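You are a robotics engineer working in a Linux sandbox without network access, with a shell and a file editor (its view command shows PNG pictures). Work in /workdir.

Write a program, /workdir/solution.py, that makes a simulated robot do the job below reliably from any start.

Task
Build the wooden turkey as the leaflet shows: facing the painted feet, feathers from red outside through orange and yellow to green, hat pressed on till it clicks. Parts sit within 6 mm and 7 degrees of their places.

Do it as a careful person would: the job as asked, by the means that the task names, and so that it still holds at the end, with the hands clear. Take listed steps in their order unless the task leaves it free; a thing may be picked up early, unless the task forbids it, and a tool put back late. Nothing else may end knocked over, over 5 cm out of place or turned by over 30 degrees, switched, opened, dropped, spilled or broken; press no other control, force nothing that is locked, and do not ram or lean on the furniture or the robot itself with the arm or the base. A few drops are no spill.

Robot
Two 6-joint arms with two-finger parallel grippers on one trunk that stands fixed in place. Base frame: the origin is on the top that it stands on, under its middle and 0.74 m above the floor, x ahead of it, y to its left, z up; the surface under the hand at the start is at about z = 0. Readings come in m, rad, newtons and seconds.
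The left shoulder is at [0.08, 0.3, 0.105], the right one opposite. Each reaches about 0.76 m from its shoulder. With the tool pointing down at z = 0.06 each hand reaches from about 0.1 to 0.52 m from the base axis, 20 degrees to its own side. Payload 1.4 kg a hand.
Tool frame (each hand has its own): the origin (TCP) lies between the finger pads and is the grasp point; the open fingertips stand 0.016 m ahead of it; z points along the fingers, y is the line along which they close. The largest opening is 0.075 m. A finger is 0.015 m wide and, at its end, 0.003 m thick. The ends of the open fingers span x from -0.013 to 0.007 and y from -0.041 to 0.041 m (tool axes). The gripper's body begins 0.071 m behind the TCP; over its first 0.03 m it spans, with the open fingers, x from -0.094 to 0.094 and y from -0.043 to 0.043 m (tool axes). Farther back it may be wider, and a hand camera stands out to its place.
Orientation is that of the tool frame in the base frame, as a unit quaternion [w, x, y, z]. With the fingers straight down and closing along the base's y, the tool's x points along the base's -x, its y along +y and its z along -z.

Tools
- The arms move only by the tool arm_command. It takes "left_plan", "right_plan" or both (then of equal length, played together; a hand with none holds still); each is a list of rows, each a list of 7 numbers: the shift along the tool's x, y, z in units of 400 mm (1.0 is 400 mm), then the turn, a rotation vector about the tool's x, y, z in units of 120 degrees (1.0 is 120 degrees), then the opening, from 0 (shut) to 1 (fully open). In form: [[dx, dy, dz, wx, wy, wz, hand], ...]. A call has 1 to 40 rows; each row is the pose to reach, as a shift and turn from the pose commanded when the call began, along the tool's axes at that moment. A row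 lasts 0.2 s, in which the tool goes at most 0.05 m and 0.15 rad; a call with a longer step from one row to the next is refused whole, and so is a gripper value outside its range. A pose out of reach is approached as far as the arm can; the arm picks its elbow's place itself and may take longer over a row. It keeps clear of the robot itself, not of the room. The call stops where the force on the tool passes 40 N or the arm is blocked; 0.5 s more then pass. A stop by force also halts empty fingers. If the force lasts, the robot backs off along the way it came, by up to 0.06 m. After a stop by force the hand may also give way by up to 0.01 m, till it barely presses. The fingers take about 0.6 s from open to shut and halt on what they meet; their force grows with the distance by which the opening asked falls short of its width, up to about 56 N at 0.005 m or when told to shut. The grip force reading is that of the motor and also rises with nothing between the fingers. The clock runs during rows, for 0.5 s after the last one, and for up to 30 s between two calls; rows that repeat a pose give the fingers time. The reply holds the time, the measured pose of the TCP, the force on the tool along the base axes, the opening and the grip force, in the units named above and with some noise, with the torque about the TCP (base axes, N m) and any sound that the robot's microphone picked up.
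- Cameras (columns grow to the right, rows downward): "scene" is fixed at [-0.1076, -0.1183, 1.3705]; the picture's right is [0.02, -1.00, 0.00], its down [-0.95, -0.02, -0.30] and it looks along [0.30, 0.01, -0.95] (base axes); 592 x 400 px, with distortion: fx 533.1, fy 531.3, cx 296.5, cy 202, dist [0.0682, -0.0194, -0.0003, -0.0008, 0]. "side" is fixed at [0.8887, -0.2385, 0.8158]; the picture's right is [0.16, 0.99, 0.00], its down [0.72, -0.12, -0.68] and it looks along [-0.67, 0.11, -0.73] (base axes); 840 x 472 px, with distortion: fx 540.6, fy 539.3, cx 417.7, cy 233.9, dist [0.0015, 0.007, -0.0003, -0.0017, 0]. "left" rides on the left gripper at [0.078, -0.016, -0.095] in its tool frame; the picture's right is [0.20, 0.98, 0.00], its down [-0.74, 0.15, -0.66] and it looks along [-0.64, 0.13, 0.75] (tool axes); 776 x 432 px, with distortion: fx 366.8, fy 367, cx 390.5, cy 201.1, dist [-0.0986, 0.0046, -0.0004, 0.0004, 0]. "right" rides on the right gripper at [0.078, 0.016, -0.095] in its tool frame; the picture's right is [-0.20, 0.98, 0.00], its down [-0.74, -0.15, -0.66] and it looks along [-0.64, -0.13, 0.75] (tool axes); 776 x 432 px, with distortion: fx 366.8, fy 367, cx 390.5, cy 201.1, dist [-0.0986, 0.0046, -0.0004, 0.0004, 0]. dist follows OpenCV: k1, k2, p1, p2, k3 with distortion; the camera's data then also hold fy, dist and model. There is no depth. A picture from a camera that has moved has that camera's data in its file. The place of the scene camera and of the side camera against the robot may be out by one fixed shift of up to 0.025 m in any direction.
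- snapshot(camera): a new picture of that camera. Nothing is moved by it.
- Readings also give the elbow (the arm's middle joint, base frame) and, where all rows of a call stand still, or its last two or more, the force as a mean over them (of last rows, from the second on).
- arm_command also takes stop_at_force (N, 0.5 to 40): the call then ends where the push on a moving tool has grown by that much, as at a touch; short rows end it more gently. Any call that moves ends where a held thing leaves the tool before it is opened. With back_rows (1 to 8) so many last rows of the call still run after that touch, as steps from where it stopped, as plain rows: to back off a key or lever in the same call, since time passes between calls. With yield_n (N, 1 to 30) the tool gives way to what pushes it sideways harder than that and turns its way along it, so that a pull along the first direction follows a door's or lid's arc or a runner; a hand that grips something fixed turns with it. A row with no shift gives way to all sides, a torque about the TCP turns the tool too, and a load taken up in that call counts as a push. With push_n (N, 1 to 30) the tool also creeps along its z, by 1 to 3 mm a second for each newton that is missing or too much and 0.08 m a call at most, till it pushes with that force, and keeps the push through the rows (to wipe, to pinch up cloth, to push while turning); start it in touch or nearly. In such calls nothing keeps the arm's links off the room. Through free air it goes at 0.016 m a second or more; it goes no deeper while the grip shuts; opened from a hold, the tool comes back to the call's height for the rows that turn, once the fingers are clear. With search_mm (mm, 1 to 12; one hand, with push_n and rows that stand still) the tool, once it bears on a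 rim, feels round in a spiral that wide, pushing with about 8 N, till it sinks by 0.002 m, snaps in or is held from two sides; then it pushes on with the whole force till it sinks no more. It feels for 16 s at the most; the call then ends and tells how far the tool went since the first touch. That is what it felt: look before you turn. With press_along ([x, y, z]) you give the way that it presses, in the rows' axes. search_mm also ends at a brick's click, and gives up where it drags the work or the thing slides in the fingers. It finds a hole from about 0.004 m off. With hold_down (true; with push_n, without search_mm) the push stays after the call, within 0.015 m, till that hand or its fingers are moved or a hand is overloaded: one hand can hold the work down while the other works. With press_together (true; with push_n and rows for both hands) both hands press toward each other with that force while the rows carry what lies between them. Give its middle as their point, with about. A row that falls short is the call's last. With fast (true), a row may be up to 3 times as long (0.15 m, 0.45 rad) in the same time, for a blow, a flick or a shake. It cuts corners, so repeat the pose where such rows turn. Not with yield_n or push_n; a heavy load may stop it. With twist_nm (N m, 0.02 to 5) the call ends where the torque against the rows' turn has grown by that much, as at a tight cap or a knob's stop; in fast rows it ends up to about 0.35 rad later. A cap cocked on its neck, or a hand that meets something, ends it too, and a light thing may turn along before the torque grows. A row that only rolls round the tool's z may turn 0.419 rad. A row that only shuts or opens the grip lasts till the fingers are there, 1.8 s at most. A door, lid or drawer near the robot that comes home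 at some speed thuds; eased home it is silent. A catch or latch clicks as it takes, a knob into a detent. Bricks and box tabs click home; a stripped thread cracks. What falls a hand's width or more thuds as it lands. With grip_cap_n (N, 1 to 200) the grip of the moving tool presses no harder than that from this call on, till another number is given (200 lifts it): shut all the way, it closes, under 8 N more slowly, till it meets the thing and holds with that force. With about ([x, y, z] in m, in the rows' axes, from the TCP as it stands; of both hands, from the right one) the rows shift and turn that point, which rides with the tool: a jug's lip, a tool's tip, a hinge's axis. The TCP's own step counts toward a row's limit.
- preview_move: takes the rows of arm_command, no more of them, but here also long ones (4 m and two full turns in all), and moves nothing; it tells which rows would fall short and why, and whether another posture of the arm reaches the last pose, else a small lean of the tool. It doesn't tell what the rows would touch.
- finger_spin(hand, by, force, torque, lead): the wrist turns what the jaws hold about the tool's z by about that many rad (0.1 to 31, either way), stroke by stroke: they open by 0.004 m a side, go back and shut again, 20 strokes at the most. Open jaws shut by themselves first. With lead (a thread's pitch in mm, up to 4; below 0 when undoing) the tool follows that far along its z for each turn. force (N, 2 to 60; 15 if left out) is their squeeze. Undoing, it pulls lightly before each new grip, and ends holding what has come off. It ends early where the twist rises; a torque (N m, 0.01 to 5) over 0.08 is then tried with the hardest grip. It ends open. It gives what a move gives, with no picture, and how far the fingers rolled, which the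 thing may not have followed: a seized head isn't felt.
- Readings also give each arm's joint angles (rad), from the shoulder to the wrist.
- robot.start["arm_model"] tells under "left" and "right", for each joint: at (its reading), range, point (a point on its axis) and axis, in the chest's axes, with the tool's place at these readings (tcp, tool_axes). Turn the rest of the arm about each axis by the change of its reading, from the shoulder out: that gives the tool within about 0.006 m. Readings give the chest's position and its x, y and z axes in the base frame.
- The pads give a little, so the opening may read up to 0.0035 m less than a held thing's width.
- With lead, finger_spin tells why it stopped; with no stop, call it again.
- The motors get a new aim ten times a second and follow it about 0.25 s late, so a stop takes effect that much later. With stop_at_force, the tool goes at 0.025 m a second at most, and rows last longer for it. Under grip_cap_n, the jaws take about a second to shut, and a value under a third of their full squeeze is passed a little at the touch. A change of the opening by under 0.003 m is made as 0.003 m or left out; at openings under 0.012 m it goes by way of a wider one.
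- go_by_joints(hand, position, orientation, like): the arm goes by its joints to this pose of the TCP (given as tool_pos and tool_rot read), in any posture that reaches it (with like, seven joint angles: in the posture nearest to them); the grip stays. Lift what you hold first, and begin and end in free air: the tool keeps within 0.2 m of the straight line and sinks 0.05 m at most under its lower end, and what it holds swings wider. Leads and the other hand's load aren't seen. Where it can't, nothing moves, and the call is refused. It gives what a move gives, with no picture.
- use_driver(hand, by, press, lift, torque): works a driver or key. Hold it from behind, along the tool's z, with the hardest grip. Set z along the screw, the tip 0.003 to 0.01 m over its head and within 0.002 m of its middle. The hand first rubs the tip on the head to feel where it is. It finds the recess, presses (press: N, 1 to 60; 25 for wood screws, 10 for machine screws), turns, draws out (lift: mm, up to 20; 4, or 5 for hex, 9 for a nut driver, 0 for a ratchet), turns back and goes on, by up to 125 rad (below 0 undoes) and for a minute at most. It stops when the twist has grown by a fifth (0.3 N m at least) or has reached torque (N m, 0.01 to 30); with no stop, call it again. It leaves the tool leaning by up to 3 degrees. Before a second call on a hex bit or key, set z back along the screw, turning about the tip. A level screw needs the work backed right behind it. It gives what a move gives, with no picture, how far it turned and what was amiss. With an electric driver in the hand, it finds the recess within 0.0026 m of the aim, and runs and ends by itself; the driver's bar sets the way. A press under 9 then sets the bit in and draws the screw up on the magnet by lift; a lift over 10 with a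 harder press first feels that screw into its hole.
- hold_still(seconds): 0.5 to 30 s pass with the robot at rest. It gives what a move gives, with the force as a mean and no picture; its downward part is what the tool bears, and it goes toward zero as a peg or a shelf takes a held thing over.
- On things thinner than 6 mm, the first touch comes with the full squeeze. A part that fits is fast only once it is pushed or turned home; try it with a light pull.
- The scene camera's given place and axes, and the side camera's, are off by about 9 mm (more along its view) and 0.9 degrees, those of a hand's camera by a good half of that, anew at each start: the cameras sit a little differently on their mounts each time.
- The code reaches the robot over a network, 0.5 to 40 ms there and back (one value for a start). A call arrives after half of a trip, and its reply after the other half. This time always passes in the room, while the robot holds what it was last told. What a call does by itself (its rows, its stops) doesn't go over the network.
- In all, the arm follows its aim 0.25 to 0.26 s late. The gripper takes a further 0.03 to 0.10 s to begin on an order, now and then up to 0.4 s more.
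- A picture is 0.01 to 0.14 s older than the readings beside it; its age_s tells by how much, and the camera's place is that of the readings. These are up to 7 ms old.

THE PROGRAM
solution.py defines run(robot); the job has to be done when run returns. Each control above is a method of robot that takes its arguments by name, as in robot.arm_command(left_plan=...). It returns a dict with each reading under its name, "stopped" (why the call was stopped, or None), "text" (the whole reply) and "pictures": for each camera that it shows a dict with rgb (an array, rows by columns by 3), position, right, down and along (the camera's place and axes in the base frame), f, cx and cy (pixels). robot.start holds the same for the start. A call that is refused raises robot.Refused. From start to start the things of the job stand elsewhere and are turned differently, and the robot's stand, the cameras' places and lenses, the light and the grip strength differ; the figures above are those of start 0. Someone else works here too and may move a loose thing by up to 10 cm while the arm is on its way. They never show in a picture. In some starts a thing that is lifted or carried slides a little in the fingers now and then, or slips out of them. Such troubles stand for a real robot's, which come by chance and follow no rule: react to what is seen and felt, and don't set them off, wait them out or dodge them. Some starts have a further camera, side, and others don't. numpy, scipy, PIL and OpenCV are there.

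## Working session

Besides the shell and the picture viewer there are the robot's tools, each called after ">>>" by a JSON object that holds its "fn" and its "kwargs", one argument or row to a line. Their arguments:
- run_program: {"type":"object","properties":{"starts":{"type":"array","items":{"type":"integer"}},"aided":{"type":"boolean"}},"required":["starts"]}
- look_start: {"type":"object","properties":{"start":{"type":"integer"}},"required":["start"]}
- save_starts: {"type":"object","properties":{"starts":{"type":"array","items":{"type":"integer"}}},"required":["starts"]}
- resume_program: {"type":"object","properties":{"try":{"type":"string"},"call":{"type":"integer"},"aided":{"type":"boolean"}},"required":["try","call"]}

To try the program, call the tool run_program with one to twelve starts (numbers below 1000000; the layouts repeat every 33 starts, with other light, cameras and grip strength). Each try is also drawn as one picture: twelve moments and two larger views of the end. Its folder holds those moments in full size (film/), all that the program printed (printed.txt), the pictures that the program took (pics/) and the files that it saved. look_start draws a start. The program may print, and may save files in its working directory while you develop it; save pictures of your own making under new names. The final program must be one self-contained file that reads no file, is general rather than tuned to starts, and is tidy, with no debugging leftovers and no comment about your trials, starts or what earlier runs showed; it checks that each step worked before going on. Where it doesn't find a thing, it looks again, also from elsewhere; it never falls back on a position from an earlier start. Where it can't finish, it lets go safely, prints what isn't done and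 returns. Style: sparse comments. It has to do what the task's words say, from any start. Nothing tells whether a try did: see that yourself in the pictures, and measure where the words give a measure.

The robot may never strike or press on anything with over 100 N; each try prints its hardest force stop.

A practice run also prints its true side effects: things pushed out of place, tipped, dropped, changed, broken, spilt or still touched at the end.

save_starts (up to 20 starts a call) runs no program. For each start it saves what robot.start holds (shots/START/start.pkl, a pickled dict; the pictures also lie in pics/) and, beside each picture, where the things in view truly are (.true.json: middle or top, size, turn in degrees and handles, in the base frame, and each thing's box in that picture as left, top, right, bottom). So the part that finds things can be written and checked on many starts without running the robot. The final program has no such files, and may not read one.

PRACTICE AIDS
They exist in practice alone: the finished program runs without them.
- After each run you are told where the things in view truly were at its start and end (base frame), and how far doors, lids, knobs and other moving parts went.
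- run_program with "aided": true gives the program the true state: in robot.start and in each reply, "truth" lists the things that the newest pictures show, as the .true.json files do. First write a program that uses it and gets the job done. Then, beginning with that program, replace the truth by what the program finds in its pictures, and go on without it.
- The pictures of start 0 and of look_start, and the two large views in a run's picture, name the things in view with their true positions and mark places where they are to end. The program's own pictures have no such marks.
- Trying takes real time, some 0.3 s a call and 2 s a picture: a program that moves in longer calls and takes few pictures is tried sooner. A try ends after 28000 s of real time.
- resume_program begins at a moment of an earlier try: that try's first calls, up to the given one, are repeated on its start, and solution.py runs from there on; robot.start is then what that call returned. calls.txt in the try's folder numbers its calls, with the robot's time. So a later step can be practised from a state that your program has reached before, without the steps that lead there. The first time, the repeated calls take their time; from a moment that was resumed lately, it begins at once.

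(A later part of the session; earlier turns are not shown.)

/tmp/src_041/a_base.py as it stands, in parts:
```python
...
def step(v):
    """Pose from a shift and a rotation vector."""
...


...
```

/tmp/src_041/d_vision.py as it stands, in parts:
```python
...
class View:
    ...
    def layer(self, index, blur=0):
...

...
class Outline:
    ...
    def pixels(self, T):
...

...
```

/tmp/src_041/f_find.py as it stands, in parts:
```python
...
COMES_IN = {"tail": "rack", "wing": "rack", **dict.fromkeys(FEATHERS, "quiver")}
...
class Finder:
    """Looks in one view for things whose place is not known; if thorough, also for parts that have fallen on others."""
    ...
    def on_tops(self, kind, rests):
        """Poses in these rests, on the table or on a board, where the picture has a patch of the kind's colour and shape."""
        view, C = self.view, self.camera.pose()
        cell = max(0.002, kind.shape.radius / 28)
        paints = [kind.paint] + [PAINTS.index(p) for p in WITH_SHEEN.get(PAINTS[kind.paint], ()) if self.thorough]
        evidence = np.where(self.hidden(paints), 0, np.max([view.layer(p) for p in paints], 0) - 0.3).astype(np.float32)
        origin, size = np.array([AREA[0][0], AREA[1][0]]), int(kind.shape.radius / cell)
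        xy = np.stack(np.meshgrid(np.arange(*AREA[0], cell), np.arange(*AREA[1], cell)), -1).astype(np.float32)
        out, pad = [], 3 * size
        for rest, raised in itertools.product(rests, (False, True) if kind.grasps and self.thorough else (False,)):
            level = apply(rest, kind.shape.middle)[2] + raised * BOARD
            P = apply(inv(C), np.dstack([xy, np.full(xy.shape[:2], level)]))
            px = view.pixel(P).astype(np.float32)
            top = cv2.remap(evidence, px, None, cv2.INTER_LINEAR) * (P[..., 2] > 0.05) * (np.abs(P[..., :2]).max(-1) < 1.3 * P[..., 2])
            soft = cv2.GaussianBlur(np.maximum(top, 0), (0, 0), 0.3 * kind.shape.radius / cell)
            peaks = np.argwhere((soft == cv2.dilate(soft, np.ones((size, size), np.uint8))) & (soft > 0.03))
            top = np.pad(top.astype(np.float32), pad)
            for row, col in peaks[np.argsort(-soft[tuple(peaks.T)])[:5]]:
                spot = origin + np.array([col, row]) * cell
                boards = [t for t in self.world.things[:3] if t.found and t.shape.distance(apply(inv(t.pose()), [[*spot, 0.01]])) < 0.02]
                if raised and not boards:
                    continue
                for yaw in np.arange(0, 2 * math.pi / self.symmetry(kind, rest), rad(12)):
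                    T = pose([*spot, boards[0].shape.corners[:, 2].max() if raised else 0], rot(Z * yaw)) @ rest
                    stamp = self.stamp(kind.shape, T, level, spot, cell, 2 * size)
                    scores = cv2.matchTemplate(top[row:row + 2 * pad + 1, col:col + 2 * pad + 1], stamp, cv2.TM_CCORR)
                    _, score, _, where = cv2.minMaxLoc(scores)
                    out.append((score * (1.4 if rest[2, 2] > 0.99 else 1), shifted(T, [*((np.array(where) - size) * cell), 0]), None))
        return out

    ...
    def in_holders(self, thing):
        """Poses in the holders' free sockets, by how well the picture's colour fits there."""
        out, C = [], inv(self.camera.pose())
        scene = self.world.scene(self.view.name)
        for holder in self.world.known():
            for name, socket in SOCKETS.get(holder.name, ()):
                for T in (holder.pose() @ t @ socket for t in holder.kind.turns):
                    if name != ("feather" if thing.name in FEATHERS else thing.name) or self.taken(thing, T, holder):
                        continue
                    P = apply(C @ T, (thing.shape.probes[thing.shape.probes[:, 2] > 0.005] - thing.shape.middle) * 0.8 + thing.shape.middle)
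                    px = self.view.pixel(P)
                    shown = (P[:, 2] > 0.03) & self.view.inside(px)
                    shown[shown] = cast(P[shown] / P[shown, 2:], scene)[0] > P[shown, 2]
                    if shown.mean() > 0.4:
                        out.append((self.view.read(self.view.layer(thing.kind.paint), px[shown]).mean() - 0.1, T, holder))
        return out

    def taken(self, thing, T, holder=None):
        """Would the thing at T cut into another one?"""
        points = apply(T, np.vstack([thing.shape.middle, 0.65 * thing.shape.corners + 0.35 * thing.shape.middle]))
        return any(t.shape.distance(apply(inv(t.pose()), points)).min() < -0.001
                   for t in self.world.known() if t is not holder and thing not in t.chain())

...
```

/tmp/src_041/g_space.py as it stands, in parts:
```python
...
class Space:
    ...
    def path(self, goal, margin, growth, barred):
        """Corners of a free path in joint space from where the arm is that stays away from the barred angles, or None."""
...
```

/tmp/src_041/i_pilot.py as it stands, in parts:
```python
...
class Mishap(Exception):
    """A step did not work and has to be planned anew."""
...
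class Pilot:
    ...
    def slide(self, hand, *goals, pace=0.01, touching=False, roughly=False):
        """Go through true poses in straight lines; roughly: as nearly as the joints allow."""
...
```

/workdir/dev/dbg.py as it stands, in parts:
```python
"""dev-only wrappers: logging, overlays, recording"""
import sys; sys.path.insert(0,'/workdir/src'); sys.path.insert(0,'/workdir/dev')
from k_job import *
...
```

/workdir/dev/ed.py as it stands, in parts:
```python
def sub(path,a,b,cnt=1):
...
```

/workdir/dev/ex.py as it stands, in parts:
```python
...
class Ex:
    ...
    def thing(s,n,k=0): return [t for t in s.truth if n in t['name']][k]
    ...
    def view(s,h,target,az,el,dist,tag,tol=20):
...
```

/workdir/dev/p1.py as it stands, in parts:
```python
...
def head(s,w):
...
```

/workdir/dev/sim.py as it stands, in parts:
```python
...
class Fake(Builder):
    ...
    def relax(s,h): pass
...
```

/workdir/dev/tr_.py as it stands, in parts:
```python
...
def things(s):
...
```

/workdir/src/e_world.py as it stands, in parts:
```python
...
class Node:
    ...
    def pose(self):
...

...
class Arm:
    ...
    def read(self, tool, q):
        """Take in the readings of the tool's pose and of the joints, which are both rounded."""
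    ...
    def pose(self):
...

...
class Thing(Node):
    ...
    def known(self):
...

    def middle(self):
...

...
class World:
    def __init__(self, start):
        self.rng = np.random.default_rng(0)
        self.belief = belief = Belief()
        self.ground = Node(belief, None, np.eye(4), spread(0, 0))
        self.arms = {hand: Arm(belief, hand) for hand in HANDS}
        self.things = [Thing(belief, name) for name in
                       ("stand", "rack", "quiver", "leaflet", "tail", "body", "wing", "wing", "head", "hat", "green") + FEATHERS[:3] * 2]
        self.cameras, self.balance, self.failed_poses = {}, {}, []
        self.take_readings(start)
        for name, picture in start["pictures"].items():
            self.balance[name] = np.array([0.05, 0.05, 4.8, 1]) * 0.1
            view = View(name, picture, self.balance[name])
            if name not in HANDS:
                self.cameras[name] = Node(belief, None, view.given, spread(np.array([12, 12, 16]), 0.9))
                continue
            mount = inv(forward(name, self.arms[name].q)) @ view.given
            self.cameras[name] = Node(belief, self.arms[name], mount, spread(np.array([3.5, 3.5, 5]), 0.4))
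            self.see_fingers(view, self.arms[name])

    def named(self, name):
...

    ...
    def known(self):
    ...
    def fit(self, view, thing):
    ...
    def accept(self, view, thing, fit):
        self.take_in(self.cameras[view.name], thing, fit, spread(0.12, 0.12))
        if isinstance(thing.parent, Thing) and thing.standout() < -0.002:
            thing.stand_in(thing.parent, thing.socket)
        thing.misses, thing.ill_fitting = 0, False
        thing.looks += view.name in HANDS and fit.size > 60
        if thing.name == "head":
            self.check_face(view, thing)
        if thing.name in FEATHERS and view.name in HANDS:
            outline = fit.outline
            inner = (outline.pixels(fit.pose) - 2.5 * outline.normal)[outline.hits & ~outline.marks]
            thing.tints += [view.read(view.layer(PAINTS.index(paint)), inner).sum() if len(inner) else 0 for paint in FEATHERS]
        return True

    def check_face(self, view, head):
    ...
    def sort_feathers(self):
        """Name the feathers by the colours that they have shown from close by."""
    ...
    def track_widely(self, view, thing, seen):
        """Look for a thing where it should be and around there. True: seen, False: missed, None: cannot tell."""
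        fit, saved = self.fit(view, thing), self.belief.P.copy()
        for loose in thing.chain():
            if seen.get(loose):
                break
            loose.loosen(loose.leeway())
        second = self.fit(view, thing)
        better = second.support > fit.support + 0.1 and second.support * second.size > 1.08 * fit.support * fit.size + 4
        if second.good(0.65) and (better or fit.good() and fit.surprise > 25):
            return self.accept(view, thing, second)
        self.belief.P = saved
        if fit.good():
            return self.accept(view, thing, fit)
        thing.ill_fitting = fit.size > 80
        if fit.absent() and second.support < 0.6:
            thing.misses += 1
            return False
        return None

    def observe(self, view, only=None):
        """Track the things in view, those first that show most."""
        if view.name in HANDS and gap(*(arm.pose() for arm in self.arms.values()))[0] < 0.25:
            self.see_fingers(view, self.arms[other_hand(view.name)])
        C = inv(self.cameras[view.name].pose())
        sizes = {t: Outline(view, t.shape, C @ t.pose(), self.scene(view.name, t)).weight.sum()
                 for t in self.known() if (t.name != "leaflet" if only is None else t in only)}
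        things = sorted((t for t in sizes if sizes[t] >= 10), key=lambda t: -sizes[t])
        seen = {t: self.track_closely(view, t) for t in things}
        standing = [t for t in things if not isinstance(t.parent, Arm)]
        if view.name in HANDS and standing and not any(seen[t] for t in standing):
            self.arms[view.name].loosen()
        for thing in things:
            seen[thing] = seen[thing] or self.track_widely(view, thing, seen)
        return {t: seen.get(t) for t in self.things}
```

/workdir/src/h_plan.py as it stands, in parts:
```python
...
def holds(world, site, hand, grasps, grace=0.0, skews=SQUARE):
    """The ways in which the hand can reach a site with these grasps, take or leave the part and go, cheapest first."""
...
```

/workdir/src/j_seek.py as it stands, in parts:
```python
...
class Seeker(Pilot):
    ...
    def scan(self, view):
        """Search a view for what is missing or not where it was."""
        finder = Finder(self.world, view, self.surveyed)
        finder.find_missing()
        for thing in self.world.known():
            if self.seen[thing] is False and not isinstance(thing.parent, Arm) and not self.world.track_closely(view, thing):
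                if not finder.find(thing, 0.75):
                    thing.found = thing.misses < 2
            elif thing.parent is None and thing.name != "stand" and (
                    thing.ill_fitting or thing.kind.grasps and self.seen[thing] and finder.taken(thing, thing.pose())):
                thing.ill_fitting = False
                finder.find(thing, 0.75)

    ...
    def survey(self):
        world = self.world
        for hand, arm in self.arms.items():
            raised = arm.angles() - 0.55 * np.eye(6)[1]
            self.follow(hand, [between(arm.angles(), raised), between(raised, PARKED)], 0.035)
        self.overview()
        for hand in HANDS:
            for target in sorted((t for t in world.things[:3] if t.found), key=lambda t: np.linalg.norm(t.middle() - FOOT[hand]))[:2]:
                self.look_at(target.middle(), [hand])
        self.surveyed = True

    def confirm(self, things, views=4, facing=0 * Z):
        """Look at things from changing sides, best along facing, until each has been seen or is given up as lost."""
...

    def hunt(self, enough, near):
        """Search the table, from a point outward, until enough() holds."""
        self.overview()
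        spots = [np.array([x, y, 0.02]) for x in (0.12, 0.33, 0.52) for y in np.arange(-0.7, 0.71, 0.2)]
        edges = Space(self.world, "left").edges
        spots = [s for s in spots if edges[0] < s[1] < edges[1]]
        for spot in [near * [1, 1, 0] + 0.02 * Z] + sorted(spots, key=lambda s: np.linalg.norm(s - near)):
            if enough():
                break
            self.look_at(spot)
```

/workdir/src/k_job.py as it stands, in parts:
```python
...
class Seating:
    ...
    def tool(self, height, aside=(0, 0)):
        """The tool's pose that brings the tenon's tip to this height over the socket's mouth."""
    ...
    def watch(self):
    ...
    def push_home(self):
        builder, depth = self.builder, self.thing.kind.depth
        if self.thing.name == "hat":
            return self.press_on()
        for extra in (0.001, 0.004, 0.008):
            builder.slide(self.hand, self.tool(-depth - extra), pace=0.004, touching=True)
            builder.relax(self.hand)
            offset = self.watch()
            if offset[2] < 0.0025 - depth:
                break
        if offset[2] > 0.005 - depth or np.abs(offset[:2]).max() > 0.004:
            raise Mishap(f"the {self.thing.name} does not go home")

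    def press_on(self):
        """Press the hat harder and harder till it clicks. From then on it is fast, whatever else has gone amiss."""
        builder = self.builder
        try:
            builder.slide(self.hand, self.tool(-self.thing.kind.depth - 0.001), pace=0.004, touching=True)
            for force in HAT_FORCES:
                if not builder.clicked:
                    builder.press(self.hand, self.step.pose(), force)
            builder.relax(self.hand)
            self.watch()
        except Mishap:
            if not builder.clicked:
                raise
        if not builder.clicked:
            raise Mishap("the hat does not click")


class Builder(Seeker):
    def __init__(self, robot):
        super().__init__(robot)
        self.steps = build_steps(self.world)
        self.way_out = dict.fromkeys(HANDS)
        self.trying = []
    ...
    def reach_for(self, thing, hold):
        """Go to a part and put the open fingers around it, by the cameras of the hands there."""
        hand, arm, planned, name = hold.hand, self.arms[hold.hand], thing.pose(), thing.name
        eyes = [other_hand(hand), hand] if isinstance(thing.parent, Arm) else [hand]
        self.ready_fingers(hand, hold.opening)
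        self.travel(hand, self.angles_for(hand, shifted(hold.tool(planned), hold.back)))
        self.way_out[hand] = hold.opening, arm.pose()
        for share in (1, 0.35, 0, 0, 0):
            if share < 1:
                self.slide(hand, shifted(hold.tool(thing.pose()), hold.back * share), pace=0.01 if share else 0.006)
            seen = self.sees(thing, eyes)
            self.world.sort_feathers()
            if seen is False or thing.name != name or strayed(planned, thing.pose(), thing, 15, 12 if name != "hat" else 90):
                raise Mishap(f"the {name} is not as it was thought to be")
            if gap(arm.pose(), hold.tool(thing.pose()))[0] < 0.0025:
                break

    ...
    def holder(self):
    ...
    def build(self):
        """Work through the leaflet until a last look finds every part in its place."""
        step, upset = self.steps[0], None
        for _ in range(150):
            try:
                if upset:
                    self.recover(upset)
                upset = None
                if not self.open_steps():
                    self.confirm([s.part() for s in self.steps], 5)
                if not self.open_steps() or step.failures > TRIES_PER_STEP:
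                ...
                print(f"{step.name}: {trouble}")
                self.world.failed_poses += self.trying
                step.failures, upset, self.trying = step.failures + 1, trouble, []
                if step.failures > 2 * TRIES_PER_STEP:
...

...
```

```bash
cd /workdir; rm -rf /tmp/src_044; cp -r src /tmp/src_044; cat dev/ed.py; python3 - <<'E'
import sys; sys.path.insert(0,'/workdir/dev')
from ed import *
sub('src/e_world.py','''        if thing.name in FEATHERS and view.name in HANDS:
            outline = fit.outline
            inner = (outline.pixels(fit.pose) - 2.5 * outline.normal)[outline.hits & ~outline.marks]
            thing.tints += [view.read(view.layer(PAINTS.index(paint)), inner).sum() if len(inner) else 0 for paint in FEATHERS]
        return True
''','''        self.note_tints(view, thing, fit)
        return True

    def note_tints(self, view, thing, fit):
        if thing.name in FEATHERS and view.name in HANDS:
            outline = fit.outline
            inner = (outline.pixels(fit.pose) - 2.5 * outline.normal)[outline.hits & ~outline.marks]
            thing.tints += [view.read(view.layer(PAINTS.index(paint)), inner).sum() if len(inner) else 0 for paint in FEATHERS]
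''')
sub('src/e_world.py','''        thing.ill_fitting = fit.size > 80
''','''        if fit.support > 0.8 and fit.stray < 4:
            self.note_tints(view, thing, fit)
        thing.ill_fitting = fit.size > 80
''')
sub('src/e_world.py','''"""Track the things in view, those first that show most."""''','''"""Track the things in view, those first that show most. The boards go ahead, as one feather passes for the next."""''')
sub('src/e_world.py','''key=lambda t: -sizes[t])''','''key=lambda t: -sizes[t] * (4 if t in self.boards else 1))''')
sub('src/e_world.py','''        self.cameras, self.balance, self.failed_poses = {}, {}, []
''','''        self.boards, self.cameras, self.balance, self.failed_poses = self.things[:3], {}, {}, []
''')
sub('src/f_find.py','self.world.things[:3]','self.world.boards')
sub('src/j_seek.py','world.things[:3]','world.boards')
sub('src/f_find.py','''                for T in (holder.pose() @ t @ socket for t in holder.kind.turns):
''','''                for T in (holder.pose() @ t @ socket for t in self.ways_round(holder)):
''')
sub('src/f_find.py','''    def taken(self, thing, T, holder=None):''','''    def ways_round(self, holder):
        """The quiver's outline is the same from both ends but its sockets are not: the feathers seen in it settle which is which."""
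        if holder.name != "quiver":
            return holder.kind.turns
        inside = [t.socket for t in self.world.known() if t.parent is holder and t.looks and not t.misses]
        votes = [sum(gap(T, t @ socket)[0] < 0.005 for T in inside for _, socket in SOCKETS["quiver"]) for t in holder.kind.turns]
        return [t for t, count in zip(holder.kind.turns, votes) if count > max(votes) - 2]

    def taken(self, thing, T, holder=None):''')
sub('src/j_seek.py','''        finder = Finder(self.world, view, self.surveyed)
''','''        self.world.sort_feathers()
        finder = Finder(self.world, view, self.surveyed)
''')
sub('src/j_seek.py','''        self.surveyed = True

''','''        for name in {COMES_IN.get(t.name, "stand") for t in world.things if not t.found}:
            self.hunt(lambda: all(t.found for t in world.things), world.named(name)[0].middle(), 5)
        self.surveyed = True

''')
sub('src/j_seek.py','''    def hunt(self, enough, near):
        """Search the table, from a point outward, until enough() holds."""''','''    def hunt(self, enough, near, views=None):
        """Search the table, from a point outward, until enough() holds."""''')
sub('src/j_seek.py','''sorted(spots, key=lambda s: np.linalg.norm(s - near)):''','''sorted(spots, key=lambda s: np.linalg.norm(s - near))[:views]:''')
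sub('src/k_job.py','''                self.world.failed_poses += self.trying
''','''                self.world.failed_poses += self.trying * (4 if isinstance(trouble, Barred) else 1)
''')
sub('src/k_job.py','''            builder.relax(self.hand)
            self.watch()
        except Mishap:''','''            builder.relax(self.hand)
            self.watch()
            if builder.clicked:
                self.straighten(self.step.owner)
        except Mishap:''')
sub('src/k_job.py','''            raise Mishap("the hat does not click")
''','''            raise Mishap("the hat does not click")

    def straighten(self, head):
        """The head has play in its socket and stays leaning where it is left so."""
        upright = head.parent.pose() @ head.socket @ inv(head.pose()) @ self.tool(-self.thing.kind.depth)
        if np.linalg.norm((upright - self.arm.pose())[:2, 3]) > 0.002:
            self.builder.slide(self.hand, upright, pace=0.002, touching=True)
''')
E
grep -n "things\[:3\]" src/*.py dev/dbg.py; sed -n '/def survey/,/def confirm/p' src/j_seek.py; cat dev/sim.py | head -60
```

```text
def sub(path,a,b,cnt=1):
    path='/workdir/'+path; s=open(path).read(); assert a in s,(path,a[:70]); open(path,'w').write(s.replace(a,b,cnt))
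def between(path,a,b,new):
    path='/workdir/'+path; s=open(path).read(); i=s.index(a); j=s.index(b,i+1) if b else len(s); open(path,'w').write(s[:i]+new+s[j:])
src/e_world.py:230:        self.boards, self.cameras, self.balance, self.failed_poses = self.things[:3], {}, {}, []
    def survey(self):
        world = self.world
        for hand, arm in self.arms.items():
            raised = arm.angles() - 0.55 * np.eye(6)[1]
            self.follow(hand, [between(arm.angles(), raised), between(raised, PARKED)], 0.035)
        self.overview()
        for hand in HANDS:
            for target in sorted((t for t in world.boards if t.found), key=lambda t: np.linalg.norm(t.middle() - FOOT[hand]))[:2]:
                self.look_at(target.middle(), [hand])
        for name in {COMES_IN.get(t.name, "stand") for t in world.things if not t.found}:
            self.hunt(lambda: all(t.found for t in world.things), world.named(name)[0].middle(), 5)
        self.surveyed = True

    def confirm(self, things, views=4, facing=0 * Z):
"""kinematic dry run of the whole job on true layouts"""
import os,sys; os.chdir('/tmp'); sys.path.insert(0,'/workdir/dev')
from p1 import *
from k_job import *
import traceback
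np.set_printoptions(precision=1,suppress=True,linewidth=250)
class R:
    class Refused(Exception): pass
class Fake(Builder):
    def __init__(s,n):
        s.robot=R(); R.start=pickle.load(open(f'/workdir/shots/{n}/start.pkl','rb')); Builder.__init__(s,s.robot)
        s.world=true_world(n); s.arms=s.world.arms; s.steps=build_steps(s.world); s.notes=[]; s.rows=0; s.line=head(n,s.world); s.n=n
        s.world.named('head')[0].face_votes=1
    def look(s,camera,only=None): s.seen={t:True for t in s.world.things}
    def scan(s,v): pass
    def know_aim(s,h): pass
    def relax(s,h): pass
    def press(s,*a): s.clicked=True
    def set_fingers(s,h,w):
        a=s.arms[h]; a.width=w if w else s.closing.grasp.width-0.001
    def close_on(s,t,h): s.closing=h; super().close_on(t,h)
    def follow(s,hand,legs,pace,touching=False):
        a=s.arms[hand]; Q=np.concatenate(legs); s.rows+=sweep(np.diff(Q,axis=0)).sum()
        sp=Space(s.world,hand); o=clearance(slackened(a.shapes(Q))[8:],slackened(sp.other.shapes()),0.1).min()
        if o<0.02: s.notes.append(f'[arms {o*1000:.0f} {traceback.extract_stack()[-3].name}]'+(f' {hand} {np.degrees(Q[-1]).round()} other {np.degrees(sp.other.angles()).round()} {s.line[-6:]}\n' if os.environ.get('V') else ''))
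        for _ in range(3): a.read(forward(hand,q:=Q[-1]-a.bend(a.torques)-a.slack),q)
    def hand_over(s,t,m): s.line+='>'; super().hand_over(t,m)
    def carry_out(s,st):
        s.line+=' '+st.name[:2]
        try: super().carry_out(st)
        except Mishap as e:
            s.line+='!'; s.notes.append(f'{st.name}: {e} in {[f.name for f in traceback.extract_tb(e.__traceback__)[2:]]}'); raise
    def travel(s,hand,goal):
        try: super().travel(hand,goal)
        except Mishap:
            from dbg import Pk
            Pk(open(f'/tmp/nofree_{s.n}_{len(s.notes)}.pkl','wb')).dump((s.world,hand,goal)); raise
if __name__=='__main__':
  import builtins; P=print
  for n in map(int,sys.argv[1:]):
    b=Fake(n); t0=time.time(); builtins.print=lambda *a,**k:None
    try: b.build(); b.finish()
    except Exception: b.notes.append(traceback.format_exc())
    P(b.line,'OPEN' if b.open_steps() else '',f'{time.time()-t0:.0f}s sweep {b.rows:.0f}',*dict.fromkeys(b.notes),flush=True)
```

>>> {"fn": "run_program", "kwargs": {
  "starts": [86,119,75,121,103,104,105,107,108,109]
}}

```text
start 86: the program ran to its end; ended at 917 s after 867 calls; force stops 0; side effects: none; picture: runs/045_start86/film.png
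truly, at the start (base frame, m): turkey stand middle [0.274, -0.159, 0.013], turned -79.0 degrees; tail block middle [0.414, -0.502, 0.069], turned -89.0 degrees; turkey body middle [0.193, -0.412, 0.053], turned -88.0 degrees; turkey wing middle [0.264, -0.489, 0.032], turned 91.0 degrees; turkey wing middle [0.266, -0.598, 0.032], turned -89.0 degrees; turkey head middle [0.113, -0.529, 0.009], turned -159.0 degrees; red feather middle [0.148, 0.133, 0.076], turned -97.0 degrees; orange feather middle [0.247, 0.202, 0.076], turned -97.0 degrees; yellow feather middle [0.227, 0.042, 0.076], turned -97.0 degrees; green feather middle [0.155, 0.187, 0.076], turned -97.0 degrees; yellow feather middle [0.241, 0.149, 0.076], turned -97.0 degrees; orange feather middle [0.142, 0.079, 0.076], turned -97.0 degrees; red feather middle [0.234, 0.095, 0.076], turned -97.0 degrees; turkey hat middle [0.418, 0.039, 0.015], turned 101.0 degrees; feather holder middle [0.19, 0.128, 0.011], turned -97.0 degrees; turkey leaflet middle [0.604, -0.177, 0.133], turned -83.0 degrees
truly, at the end (base frame, m): turkey stand middle [0.274, -0.159, 0.013], turned -79.0 degrees; tail block middle [0.318, -0.15, 0.069], turned 101.0 degrees; turkey body middle [0.259, -0.162, 0.065], turned 101.0 degrees; turkey wing middle [0.248, -0.102, 0.079], turned 101.0 degrees; turkey wing middle [0.271, -0.221, 0.079], turned -79.0 degrees; turkey head middle [0.254, -0.163, 0.148], turned -79.0 degrees; red feather middle [0.335, -0.236, 0.137], turned 101.0 degrees; orange feather middle [0.33, -0.213, 0.158], turned 101.0 degrees; yellow feather middle [0.326, -0.184, 0.172], turned -79.0 degrees; green feather middle [0.318, -0.15, 0.177], turned 100.0 degrees; yellow feather middle [0.312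, -0.116, 0.172], turned -79.0 degrees; orange feather middle [0.306, -0.087, 0.158], turned -79.0 degrees; red feather middle [0.301, -0.064, 0.137], turned -79.0 degrees; turkey hat middle [0.259, -0.162, 0.205], turned 69.0 degrees; feather holder middle [0.19, 0.128, 0.011], turned -97.0 degrees
orange: the orange is not as it was thought to be
The turkey is built.

start 119: the program ran to its end; ended at 909 s after 821 calls; force stops 0; side effects: none; picture: runs/045_start119/film.png
truly, at the start (base frame, m): turkey stand middle [0.274, -0.159, 0.013], turned -79.0 degrees; tail block middle [0.414, -0.502, 0.069], turned -89.0 degrees; turkey body middle [0.193, -0.412, 0.053], turned -88.0 degrees; turkey wing middle [0.264, -0.489, 0.032], turned 91.0 degrees; turkey wing middle [0.266, -0.598, 0.032], turned -89.0 degrees; turkey head middle [0.113, -0.529, 0.009], turned -159.0 degrees; red feather middle [0.148, 0.133, 0.076], turned -97.0 degrees; orange feather middle [0.247, 0.202, 0.076], turned -97.0 degrees; yellow feather middle [0.227, 0.042, 0.076], turned -97.0 degrees; green feather middle [0.155, 0.187, 0.076], turned -97.0 degrees; yellow feather middle [0.241, 0.149, 0.076], turned -97.0 degrees; orange feather middle [0.142, 0.079, 0.076], turned -97.0 degrees; red feather middle [0.234, 0.095, 0.076], turned -97.0 degrees; turkey hat middle [0.418, 0.039, 0.015], turned 101.0 degrees; turkey leaflet middle [0.604, -0.177, 0.133], turned -83.0 degrees; parts holder middle [0.34, -0.543, 0.013], turned -89.0 degrees
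truly, at the end (base frame, m): turkey stand middle [0.274, -0.159, 0.013], turned -79.0 degrees; tail block middle [0.318, -0.15, 0.069], turned 101.0 degrees; turkey body middle [0.259, -0.162, 0.065], turned 102.0 degrees; turkey wing middle [0.247, -0.103, 0.079], turned 102.0 degrees; turkey wing middle [0.271, -0.221, 0.079], turned -78.0 degrees; turkey head middle [0.254, -0.163, 0.148], turned -78.0 degrees; red feather middle [0.336, -0.237, 0.137], turned -79.0 degrees; orange feather middle [0.331, -0.213, 0.158], turned 101.0 degrees; yellow feather middle [0.325, -0.184, 0.172], turned -79.0 degrees; green feather middle [0.318, -0.15, 0.177], turned -80.0 degrees; yellow feather middle [0.311, -0.116, 0.172], turned -79.0 degrees; orange feather middle [0.305, -0.088, 0.158], turned -79.0 degrees; red feather middle [0.3, -0.064, 0.137], turned -79.0 degrees; turkey hat middle [0.259, -0.162, 0.205], turned 68.0 degrees; feather holder middle [0.191, 0.128, 0.011], turned -97.0 degrees
The turkey is built.

start 75: the program ran to its end; ended at 772 s after 648 calls; force stops 0; side effects: none; picture: runs/045_start75/film.png
truly, at the start (base frame, m): turkey stand middle [0.325, -0.175, 0.013], turned 142.0 degrees; tail block middle [0.334, -0.473, 0.069], turned -114.0 degrees; turkey body middle [0.071, -0.517, 0.053], turned -7.0 degrees; turkey wing middle [0.204, -0.398, 0.032], turned 66.0 degrees; turkey wing middle [0.159, -0.497, 0.032], turned -114.0 degrees; turkey head middle [0.299, -0.682, 0.009], turned -43.0 degrees; red feather middle [0.302, 0.072, 0.076], turned -91.0 degrees; orange feather middle [0.393, 0.152, 0.076], turned -91.0 degrees; yellow feather middle [0.391, -0.01, 0.076], turned -91.0 degrees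; green feather middle [0.303, 0.126, 0.076], turned -91.0 degrees; yellow feather middle [0.393, 0.098, 0.076], turned -91.0 degrees; orange feather middle [0.301, 0.018, 0.076], turned -91.0 degrees; red feather middle [0.392, 0.044, 0.076], turned -91.0 degrees; turkey hat middle [0.345, 0.261, 0.015], turned 43.0 degrees; turkey leaflet middle [0.582, -0.143, 0.133], turned -88.0 degrees; feather holder middle [0.344, 0.071, 0.011], turned -91.0 degrees
truly, at the end (base frame, m): turkey stand middle [0.325, -0.175, 0.013], turned 142.0 degrees; tail block middle [0.298, -0.211, 0.069], turned -38.0 degrees; turkey body middle [0.335, -0.164, 0.065], turned -38.0 degrees; turkey wing middle [0.382, -0.201, 0.079], turned -38.0 degrees; turkey wing middle [0.287, -0.126, 0.079], turned 142.0 degrees; turkey head middle [0.338, -0.16, 0.148], turned 141.0 degrees; red feather middle [0.368, -0.264, 0.137], turned -38.0 degrees; orange feather middle [0.247, -0.172, 0.158], turned -38.0 degrees; yellow feather middle [0.324, -0.233, 0.172], turned -38.0 degrees; green feather middle [0.296, -0.213, 0.177], turned -38.0 degrees; yellow feather middle [0.27, -0.19, 0.172], turned -38.0 degrees; orange feather middle [0.348, -0.251, 0.158], turned -38.0 degrees; red feather middle [0.228, -0.157, 0.137], turned 142.0 degrees; turkey hat middle [0.335, -0.164, 0.205], turned -16.0 degrees; feather holder middle [0.344, 0.071, 0.011], turned -91.0 degrees
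The turkey is built.

start 121: the program ran to its end; ended at 1226 s after 1027 calls; force stops 0; side effects: none; picture: runs/045_start121/film.png
truly, at the start (base frame, m): turkey stand middle [0.324, -0.143, 0.013], turned -81.0 degrees; tail block middle [0.339, -0.437, 0.069], turned -69.0 degrees; turkey body middle [0.517, -0.573, 0.053], turned -90.0 degrees; turkey wing middle [0.194, -0.476, 0.032], turned 111.0 degrees; turkey wing middle [0.233, -0.578, 0.032], turned -69.0 degrees; turkey head middle [0.338, -0.317, 0.009], turned -79.0 degrees; red feather middle [0.249, 0.182, 0.076], turned -112.0 degrees; orange feather middle [0.363, 0.224, 0.076], turned -112.0 degrees; yellow feather middle [0.302, 0.073, 0.076], turned -112.0 degrees; green feather middle [0.27, 0.233, 0.076], turned -112.0 degrees; yellow feather middle [0.342, 0.174, 0.076], turned -112.0 degrees; orange feather middle [0.229, 0.132, 0.076], turned -112.0 degrees; red feather middle [0.322, 0.124, 0.076], turned -112.0 degrees; turkey hat middle [0.082, -0.146, 0.015], turned 118.0 degrees; feather holder middle [0.287, 0.167, 0.011], turned -112.0 degrees; parts holder middle [0.283, -0.501, 0.013], turned -69.0 degrees
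truly, at the end (base frame, m): turkey stand middle [0.324, -0.144, 0.013], turned -81.0 degrees; tail block middle [0.369, -0.137, 0.069], turned 98.0 degrees; turkey body middle [0.309, -0.146, 0.065], turned 99.0 degrees; turkey wing middle [0.3, -0.086, 0.079], turned 99.0 degrees; turkey wing middle [0.318, -0.205, 0.079], turned -81.0 degrees; turkey head middle [0.304, -0.146, 0.148], turned -84.0 degrees; red feather middle [0.381, -0.224, 0.137], turned 98.0 degrees; orange feather middle [0.359, -0.073, 0.158], turned 98.0 degrees; yellow feather middle [0.373, -0.171, 0.172], turned -82.0 degrees; green feather middle [0.369, -0.137, 0.177], turned -83.0 degrees; yellow feather middle [0.364, -0.102, 0.172], turned -82.0 degrees; orange feather middle [0.377, -0.2, 0.158], turned -82.0 degrees; red feather middle [0.356, -0.049, 0.137], turned -82.0 degrees; turkey hat middle [0.309, -0.145, 0.205], turned -155.0 degrees; feather holder middle [0.288, 0.167, 0.011], turned -112.0 degrees; parts holder middle [0.283, -0.501, 0.013], turned -69.0 degrees
hat: the right arm cannot follow the way planned
hat: the right arm cannot follow the way planned
red: the red does not go in
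The turkey is built.

start 103: the program ran to its end; ended at 1083 s after 904 calls; force stops 0; side effects: none; picture: runs/045_start103/film.png
truly, at the start (base frame, m): turkey stand middle [0.354, -0.206, 0.013], turned -15.0 degrees; tail block middle [0.459, -0.477, 0.069], turned -106.0 degrees; turkey body middle [0.181, -0.473, 0.018], turned -111.0 degrees; turkey wing middle [0.318, -0.422, 0.032], turned 74.0 degrees; turkey wing middle [0.289, -0.527, 0.032], turned -106.0 degrees; turkey head middle [0.361, -0.333, 0.013], turned 38.0 degrees; red feather middle [0.221, 0.167, 0.076], turned -106.0 degrees; orange feather middle [0.329, 0.221, 0.076], turned -106.0 degrees; yellow feather middle [0.286, 0.065, 0.076], turned -106.0 degrees; green feather middle [0.235, 0.219, 0.076], turned -106.0 degrees; yellow feather middle [0.315, 0.169, 0.076], turned -106.0 degrees; orange feather middle [0.207, 0.115, 0.076], turned -106.0 degrees; red feather middle [0.301, 0.117, 0.076], turned -106.0 degrees; turkey hat middle [0.462, -0.061, 0.015], turned -97.0 degrees; feather holder middle [0.262, 0.155, 0.011], turned -106.0 degrees; parts holder middle [0.376, -0.495, 0.013], turned -106.0 degrees
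truly, at the end (base frame, m): turkey stand middle [0.354, -0.206, 0.013], turned -15.0 degrees; tail block middle [0.366, -0.163, 0.069], turned -15.0 degrees; turkey body middle [0.351, -0.22, 0.065], turned 166.0 degrees; turkey wing middle [0.409, -0.235, 0.079], turned -14.0 degrees; turkey wing middle [0.292, -0.206, 0.079], turned 166.0 degrees; turkey head middle [0.349, -0.225, 0.148], turned -14.0 degrees; red feather middle [0.452, -0.185, 0.137], turned 165.0 degrees; orange feather middle [0.429, -0.177, 0.158], turned 165.0 degrees; yellow feather middle [0.333, -0.154, 0.172], turned 165.0 degrees; green feather middle [0.366, -0.163, 0.177], turned 165.0 degrees; yellow feather middle [0.4, -0.171, 0.172], turned 165.0 degrees; orange feather middle [0.305, -0.145, 0.158], turned 165.0 degrees; red feather middle [0.281, -0.139, 0.137], turned -15.0 degrees; turkey hat middle [0.351, -0.22, 0.205], turned -107.0 degrees; feather holder middle [0.262, 0.156, 0.011], turned -106.0 degrees
The turkey is built.

start 104: the program ran to its end; ended at 1127 s after 961 calls; force stops 0; side effects: none; picture: runs/045_start104/film.png
truly, at the start (base frame, m): turkey stand middle [0.34, -0.224, 0.013], turned -177.0 degrees; tail block middle [0.37, -0.498, 0.069], turned -87.0 degrees; turkey body middle [0.103, -0.573, 0.053], turned 29.0 degrees; turkey wing middle [0.219, -0.491, 0.032], turned 93.0 degrees; turkey wing middle [0.225, -0.6, 0.032], turned -87.0 degrees; turkey head middle [0.284, -0.366, 0.009], turned 124.0 degrees; red feather middle [0.184, 0.093, 0.076], turned -91.0 degrees; orange feather middle [0.275, 0.173, 0.076], turned -91.0 degrees; yellow feather middle [0.273, 0.011, 0.076], turned -91.0 degrees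; green feather middle [0.184, 0.147, 0.076], turned -91.0 degrees; yellow feather middle [0.274, 0.119, 0.076], turned -91.0 degrees; orange feather middle [0.183, 0.039, 0.076], turned -91.0 degrees; red feather middle [0.273, 0.065, 0.076], turned -91.0 degrees; turkey hat middle [0.161, -0.184, 0.015], turned -105.0 degrees; turkey leaflet middle [0.576, -0.16, 0.133], turned -91.0 degrees; feather holder middle [0.226, 0.092, 0.011], turned -91.0 degrees
truly, at the end (base frame, m): turkey stand middle [0.34, -0.224, 0.013], turned -177.0 degrees; tail block middle [0.342, -0.269, 0.069], turned 3.0 degrees; turkey body middle [0.339, -0.209, 0.065], turned -177.0 degrees; turkey wing middle [0.279, -0.212, 0.079], turned -177.0 degrees; turkey wing middle [0.4, -0.206, 0.079], turned 3.0 degrees; turkey head middle [0.339, -0.204, 0.148], turned -176.0 degrees; red feather middle [0.43, -0.266, 0.137], turned -177.0 degrees; orange feather middle [0.278, -0.272, 0.158], turned 3.0 degrees; yellow feather middle [0.377, -0.268, 0.172], turned -177.0 degrees; green feather middle [0.342, -0.269, 0.177], turned -177.0 degrees; yellow feather middle [0.307, -0.27, 0.172], turned -177.0 degrees; orange feather middle [0.406, -0.266, 0.158], turned -177.0 degrees; red feather middle [0.254, -0.273, 0.137], turned -177.0 degrees; turkey hat middle [0.339, -0.209, 0.205], turned -82.0 degrees; feather holder middle [0.226, 0.093, 0.011], turned -91.0 degrees
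wing: it found no way there; nothing moved
wing: the wing or its place has shifted
The turkey is built.

start 105: the program ran to its end; ended at 612 s after 471 calls; force stops 0; side effects: none; picture: runs/045_start105/film.png
truly, at the start (base frame, m): turkey stand middle [0.359, -0.16, 0.013], turned 128.0 degrees; tail block middle [0.317, -0.441, 0.069], turned -76.0 degrees; turkey body middle [0.287, -0.658, 0.053], turned 91.0 degrees; turkey wing middle [0.168, -0.463, 0.032], turned 104.0 degrees; turkey wing middle [0.194, -0.569, 0.032], turned -76.0 degrees; turkey head middle [0.4, -0.576, 0.01], turned 12.0 degrees; red feather middle [0.248, 0.103, 0.076], turned -74.0 degrees; orange feather middle [0.312, 0.206, 0.076], turned -74.0 degrees; yellow feather middle [0.357, 0.05, 0.076], turned -74.0 degrees; green feather middle [0.233, 0.155, 0.076], turned -74.0 degrees; yellow feather middle [0.327, 0.154, 0.076], turned -74.0 degrees; orange feather middle [0.263, 0.051, 0.076], turned -74.0 degrees; red feather middle [0.342, 0.102, 0.076], turned -74.0 degrees; turkey hat middle [0.17, -0.24, 0.015], turned 124.0 degrees; feather holder middle [0.289, 0.114, 0.011], turned -74.0 degrees; parts holder middle [0.254, -0.498, 0.013], turned -76.0 degrees
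truly, at the end (base frame, m): turkey stand middle [0.359, -0.16, 0.013], turned 128.0 degrees; tail block middle [0.323, -0.188, 0.069], turned -52.0 degrees; turkey body middle [0.371, -0.151, 0.065], turned 128.0 degrees; turkey wing middle [0.334, -0.103, 0.079], turned 128.0 degrees; turkey wing middle [0.408, -0.198, 0.079], turned -52.0 degrees; turkey head middle [0.375, -0.148, 0.148], turned 128.0 degrees; red feather middle [0.248, 0.103, 0.076], turned -74.0 degrees; orange feather middle [0.312, 0.206, 0.076], turned -74.0 degrees; yellow feather middle [0.357, 0.05, 0.076], turned -74.0 degrees; green feather middle [0.233, 0.155, 0.076], turned -74.0 degrees; yellow feather middle [0.327, 0.154, 0.076], turned -74.0 degrees; orange feather middle [0.263, 0.051, 0.076], turned -74.0 degrees; red feather middle [0.342, 0.102, 0.076], turned -74.0 degrees; turkey hat middle [0.17, -0.24, 0.015], turned 124.0 degrees; parts holder middle [0.254, -0.498, 0.013], turned -76.0 degrees; feather holder middle [0.289, 0.114, 0.011], turned -74.0 degrees
hat: the hat is not found
hat: the left arm was stopped: stopped in row 13 (left hand): the arm was blocked (forearm on something outside); the commanded pose is now the measured one
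hat: the left arm was stopped: stopped in row 4 (left hand): the arm was blocked (forearm on something outside); the commanded pose is now the measured one
hat: the left arm was stopped: stopped in row 4 (left hand): the arm was blocked (forearm on something outside); the commanded pose is now the measured one
hat: the left arm was stopped: stopped in row 4 (left hand): the arm was blocked (forearm on something outside); the commanded pose is now the measured one
hat: the left arm was stopped: stopped in row 4 (left hand): the arm was blocked (forearm on something outside); the commanded pose is now the measured one
hat: the left arm was stopped: stopped in row 4 (left hand): the arm was blocked; the commanded pose is now the measured one
hat: the left arm was stopped: stopped in row 4 (left hand): the arm was blocked (forearm on something outside); the commanded pose is now the measured one
Not done: hat, red, red, orange, orange, yellow, yellow, green

start 107: the program ran to its end; ended at 1015 s after 902 calls; force stops 0; side effects: none; picture: runs/045_start107/film.png
truly, at the start (base frame, m): turkey stand middle [0.351, -0.091, 0.013], turned -38.0 degrees; tail block middle [0.426, -0.36, 0.069], turned -87.0 degrees; turkey body middle [0.378, -0.591, 0.053], turned -87.0 degrees; turkey wing middle [0.275, -0.354, 0.032], turned 93.0 degrees; turkey wing middle [0.281, -0.462, 0.032], turned -87.0 degrees; turkey head middle [0.606, -0.458, 0.009], turned -171.0 degrees; red feather middle [0.37, 0.209, 0.076], turned -87.0 degrees; orange feather middle [0.456, 0.295, 0.076], turned -87.0 degrees; yellow feather middle [0.464, 0.133, 0.076], turned -87.0 degrees; green feather middle [0.367, 0.263, 0.076], turned -87.0 degrees;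 yellow feather middle [0.461, 0.246, 0.076], turned -87.0 degrees; orange feather middle [0.373, 0.155, 0.076], turned -87.0 degrees; red feather middle [0.461, 0.187, 0.076], turned -87.0 degrees; turkey hat middle [0.244, 0.173, 0.015], turned -83.0 degrees; feather holder middle [0.412, 0.211, 0.011], turned -87.0 degrees; parts holder middle [0.353, -0.404, 0.013], turned -87.0 degrees
truly, at the end (base frame, m): turkey stand middle [0.351, -0.091, 0.013], turned -38.0 degrees; tail block middle [0.379, -0.055, 0.069], turned -39.0 degrees; turkey body middle [0.342, -0.103, 0.065], turned -38.0 degrees; turkey wing middle [0.39, -0.14, 0.079], turned -38.0 degrees; turkey wing middle [0.294, -0.066, 0.079], turned 142.0 degrees; turkey head middle [0.339, -0.106, 0.148], turned -38.0 degrees; red feather middle [0.448, -0.111, 0.137], turned -39.0 degrees; orange feather middle [0.429, -0.095, 0.158], turned -39.0 degrees; yellow feather middle [0.351, -0.036, 0.172], turned -39.0 degrees; green feather middle [0.379, -0.056, 0.177], turned 142.0 degrees; yellow feather middle [0.405, -0.078, 0.172], turned -39.0 degrees; orange feather middle [0.329, -0.016, 0.158], turned -39.0 degrees; red feather middle [0.31, -0.001, 0.137], turned 141.0 degrees; turkey hat middle [0.342, -0.103, 0.205], turned -150.0 degrees; parts holder middle [0.353, -0.404, 0.013], turned -87.0 degrees; feather holder middle [0.412, 0.211, 0.011], turned -87.0 degrees
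head: the head is not as it was thought to be
The turkey is built.

start 108: the program ran to its end; ended at 772 s after 661 calls; force stops 0; side effects: none; picture: runs/045_start108/film.png
truly, at the start (base frame, m): turkey stand middle [0.325, -0.175, 0.013], turned 142.0 degrees; tail block middle [0.334, -0.473, 0.069], turned -114.0 degrees; turkey body middle [0.071, -0.517, 0.053], turned -7.0 degrees; turkey wing middle [0.204, -0.398, 0.032], turned 66.0 degrees; turkey wing middle [0.159, -0.497, 0.032], turned -114.0 degrees; turkey head middle [0.299, -0.682, 0.009], turned -43.0 degrees; red feather middle [0.302, 0.072, 0.076], turned -91.0 degrees; orange feather middle [0.393, 0.152, 0.076], turned -91.0 degrees; yellow feather middle [0.391, -0.01, 0.076], turned -91.0 degrees; green feather middle [0.303, 0.126, 0.076], turned -91.0 degrees; yellow feather middle [0.393, 0.098, 0.076], turned -91.0 degrees; orange feather middle [0.301, 0.018, 0.076], turned -91.0 degrees; red feather middle [0.392, 0.044, 0.076], turned -91.0 degrees; turkey hat middle [0.345, 0.261, 0.015], turned 43.0 degrees; turkey leaflet middle [0.582, -0.143, 0.133], turned -88.0 degrees; feather holder middle [0.344, 0.071, 0.011], turned -91.0 degrees
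truly, at the end (base frame, m): turkey stand middle [0.325, -0.175, 0.013], turned 142.0 degrees; tail block middle [0.298, -0.21, 0.069], turned -38.0 degrees; turkey body middle [0.335, -0.164, 0.065], turned -38.0 degrees; turkey wing middle [0.382, -0.201, 0.079], turned -38.0 degrees; turkey wing middle [0.287, -0.127, 0.079], turned 142.0 degrees; turkey head middle [0.338, -0.16, 0.148], turned 142.0 degrees; red feather middle [0.366, -0.265, 0.137], turned -38.0 degrees; orange feather middle [0.246, -0.172, 0.158], turned -38.0 degrees; yellow feather middle [0.324, -0.232, 0.172], turned -38.0 degrees; green feather middle [0.298, -0.214, 0.177], turned -38.0 degrees; yellow feather middle [0.27, -0.189, 0.172], turned -38.0 degrees; orange feather middle [0.347, -0.251, 0.158], turned -38.0 degrees; red feather middle [0.228, -0.156, 0.137], turned 142.0 degrees; turkey hat middle [0.335, -0.164, 0.205], turned -8.0 degrees; feather holder middle [0.344, 0.072, 0.011], turned -91.0 degrees
wing: the wing does not sit in the fingers as it should
The turkey is built.

start 109: the program ran to its end; ended at 921 s after 768 calls; force stops 0; side effects: none; picture: runs/045_start109/film.png
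truly, at the start (base frame, m): turkey stand middle [0.366, -0.182, 0.013], turned -57.0 degrees; tail block middle [0.465, -0.529, 0.069], turned -96.0 degrees; turkey body middle [0.192, -0.312, 0.053], turned -73.0 degrees; turkey wing middle [0.317, -0.5, 0.032], turned 84.0 degrees; turkey wing middle [0.307, -0.608, 0.032], turned -96.0 degrees; turkey head middle [0.464, -0.37, 0.009], turned 82.0 degrees; red feather middle [0.34, 0.071, 0.076], turned -68.0 degrees; orange feather middle [0.393, 0.18, 0.076], turned -68.0 degrees; yellow feather middle [0.454, 0.03, 0.076], turned -68.0 degrees; green feather middle [0.32, 0.121, 0.076], turned -68.0 degrees; yellow feather middle [0.413, 0.13, 0.076], turned -68.0 degrees; orange feather middle [0.36, 0.021, 0.076], turned -68.0 degrees; red feather middle [0.434, 0.08, 0.076], turned -68.0 degrees; turkey hat middle [0.136, -0.016, 0.015], turned 0.0 degrees; feather holder middle [0.379, 0.087, 0.011], turned -68.0 degrees; turkey leaflet middle [0.674, -0.216, 0.133], turned -91.0 degrees
truly, at the end (base frame, m): turkey stand middle [0.366, -0.182, 0.013], turned -57.0 degrees; tail block middle [0.404, -0.157, 0.069], turned -57.0 degrees; turkey body middle [0.353, -0.19, 0.065], turned -57.0 degrees; turkey wing middle [0.386, -0.24, 0.079], turned -57.0 degrees; turkey wing middle [0.321, -0.139, 0.079], turned 123.0 degrees; turkey head middle [0.349, -0.192, 0.148], turned -57.0 degrees; red feather middle [0.356, -0.083, 0.137], turned -57.0 degrees; orange feather middle [0.369, -0.103, 0.158], turned -57.0 degrees; yellow feather middle [0.422, -0.187, 0.172], turned -57.0 degrees; green feather middle [0.404, -0.157, 0.177], turned -59.0 degrees; yellow feather middle [0.385, -0.128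, 0.172], turned -57.0 degrees; orange feather middle [0.436, -0.212, 0.158], turned 123.0 degrees; red feather middle [0.451, -0.231, 0.137], turned -57.0 degrees; turkey hat middle [0.353, -0.19, 0.205], turned -131.0 degrees; feather holder middle [0.379, 0.087, 0.011], turned -68.0 degrees
The turkey is built.
```

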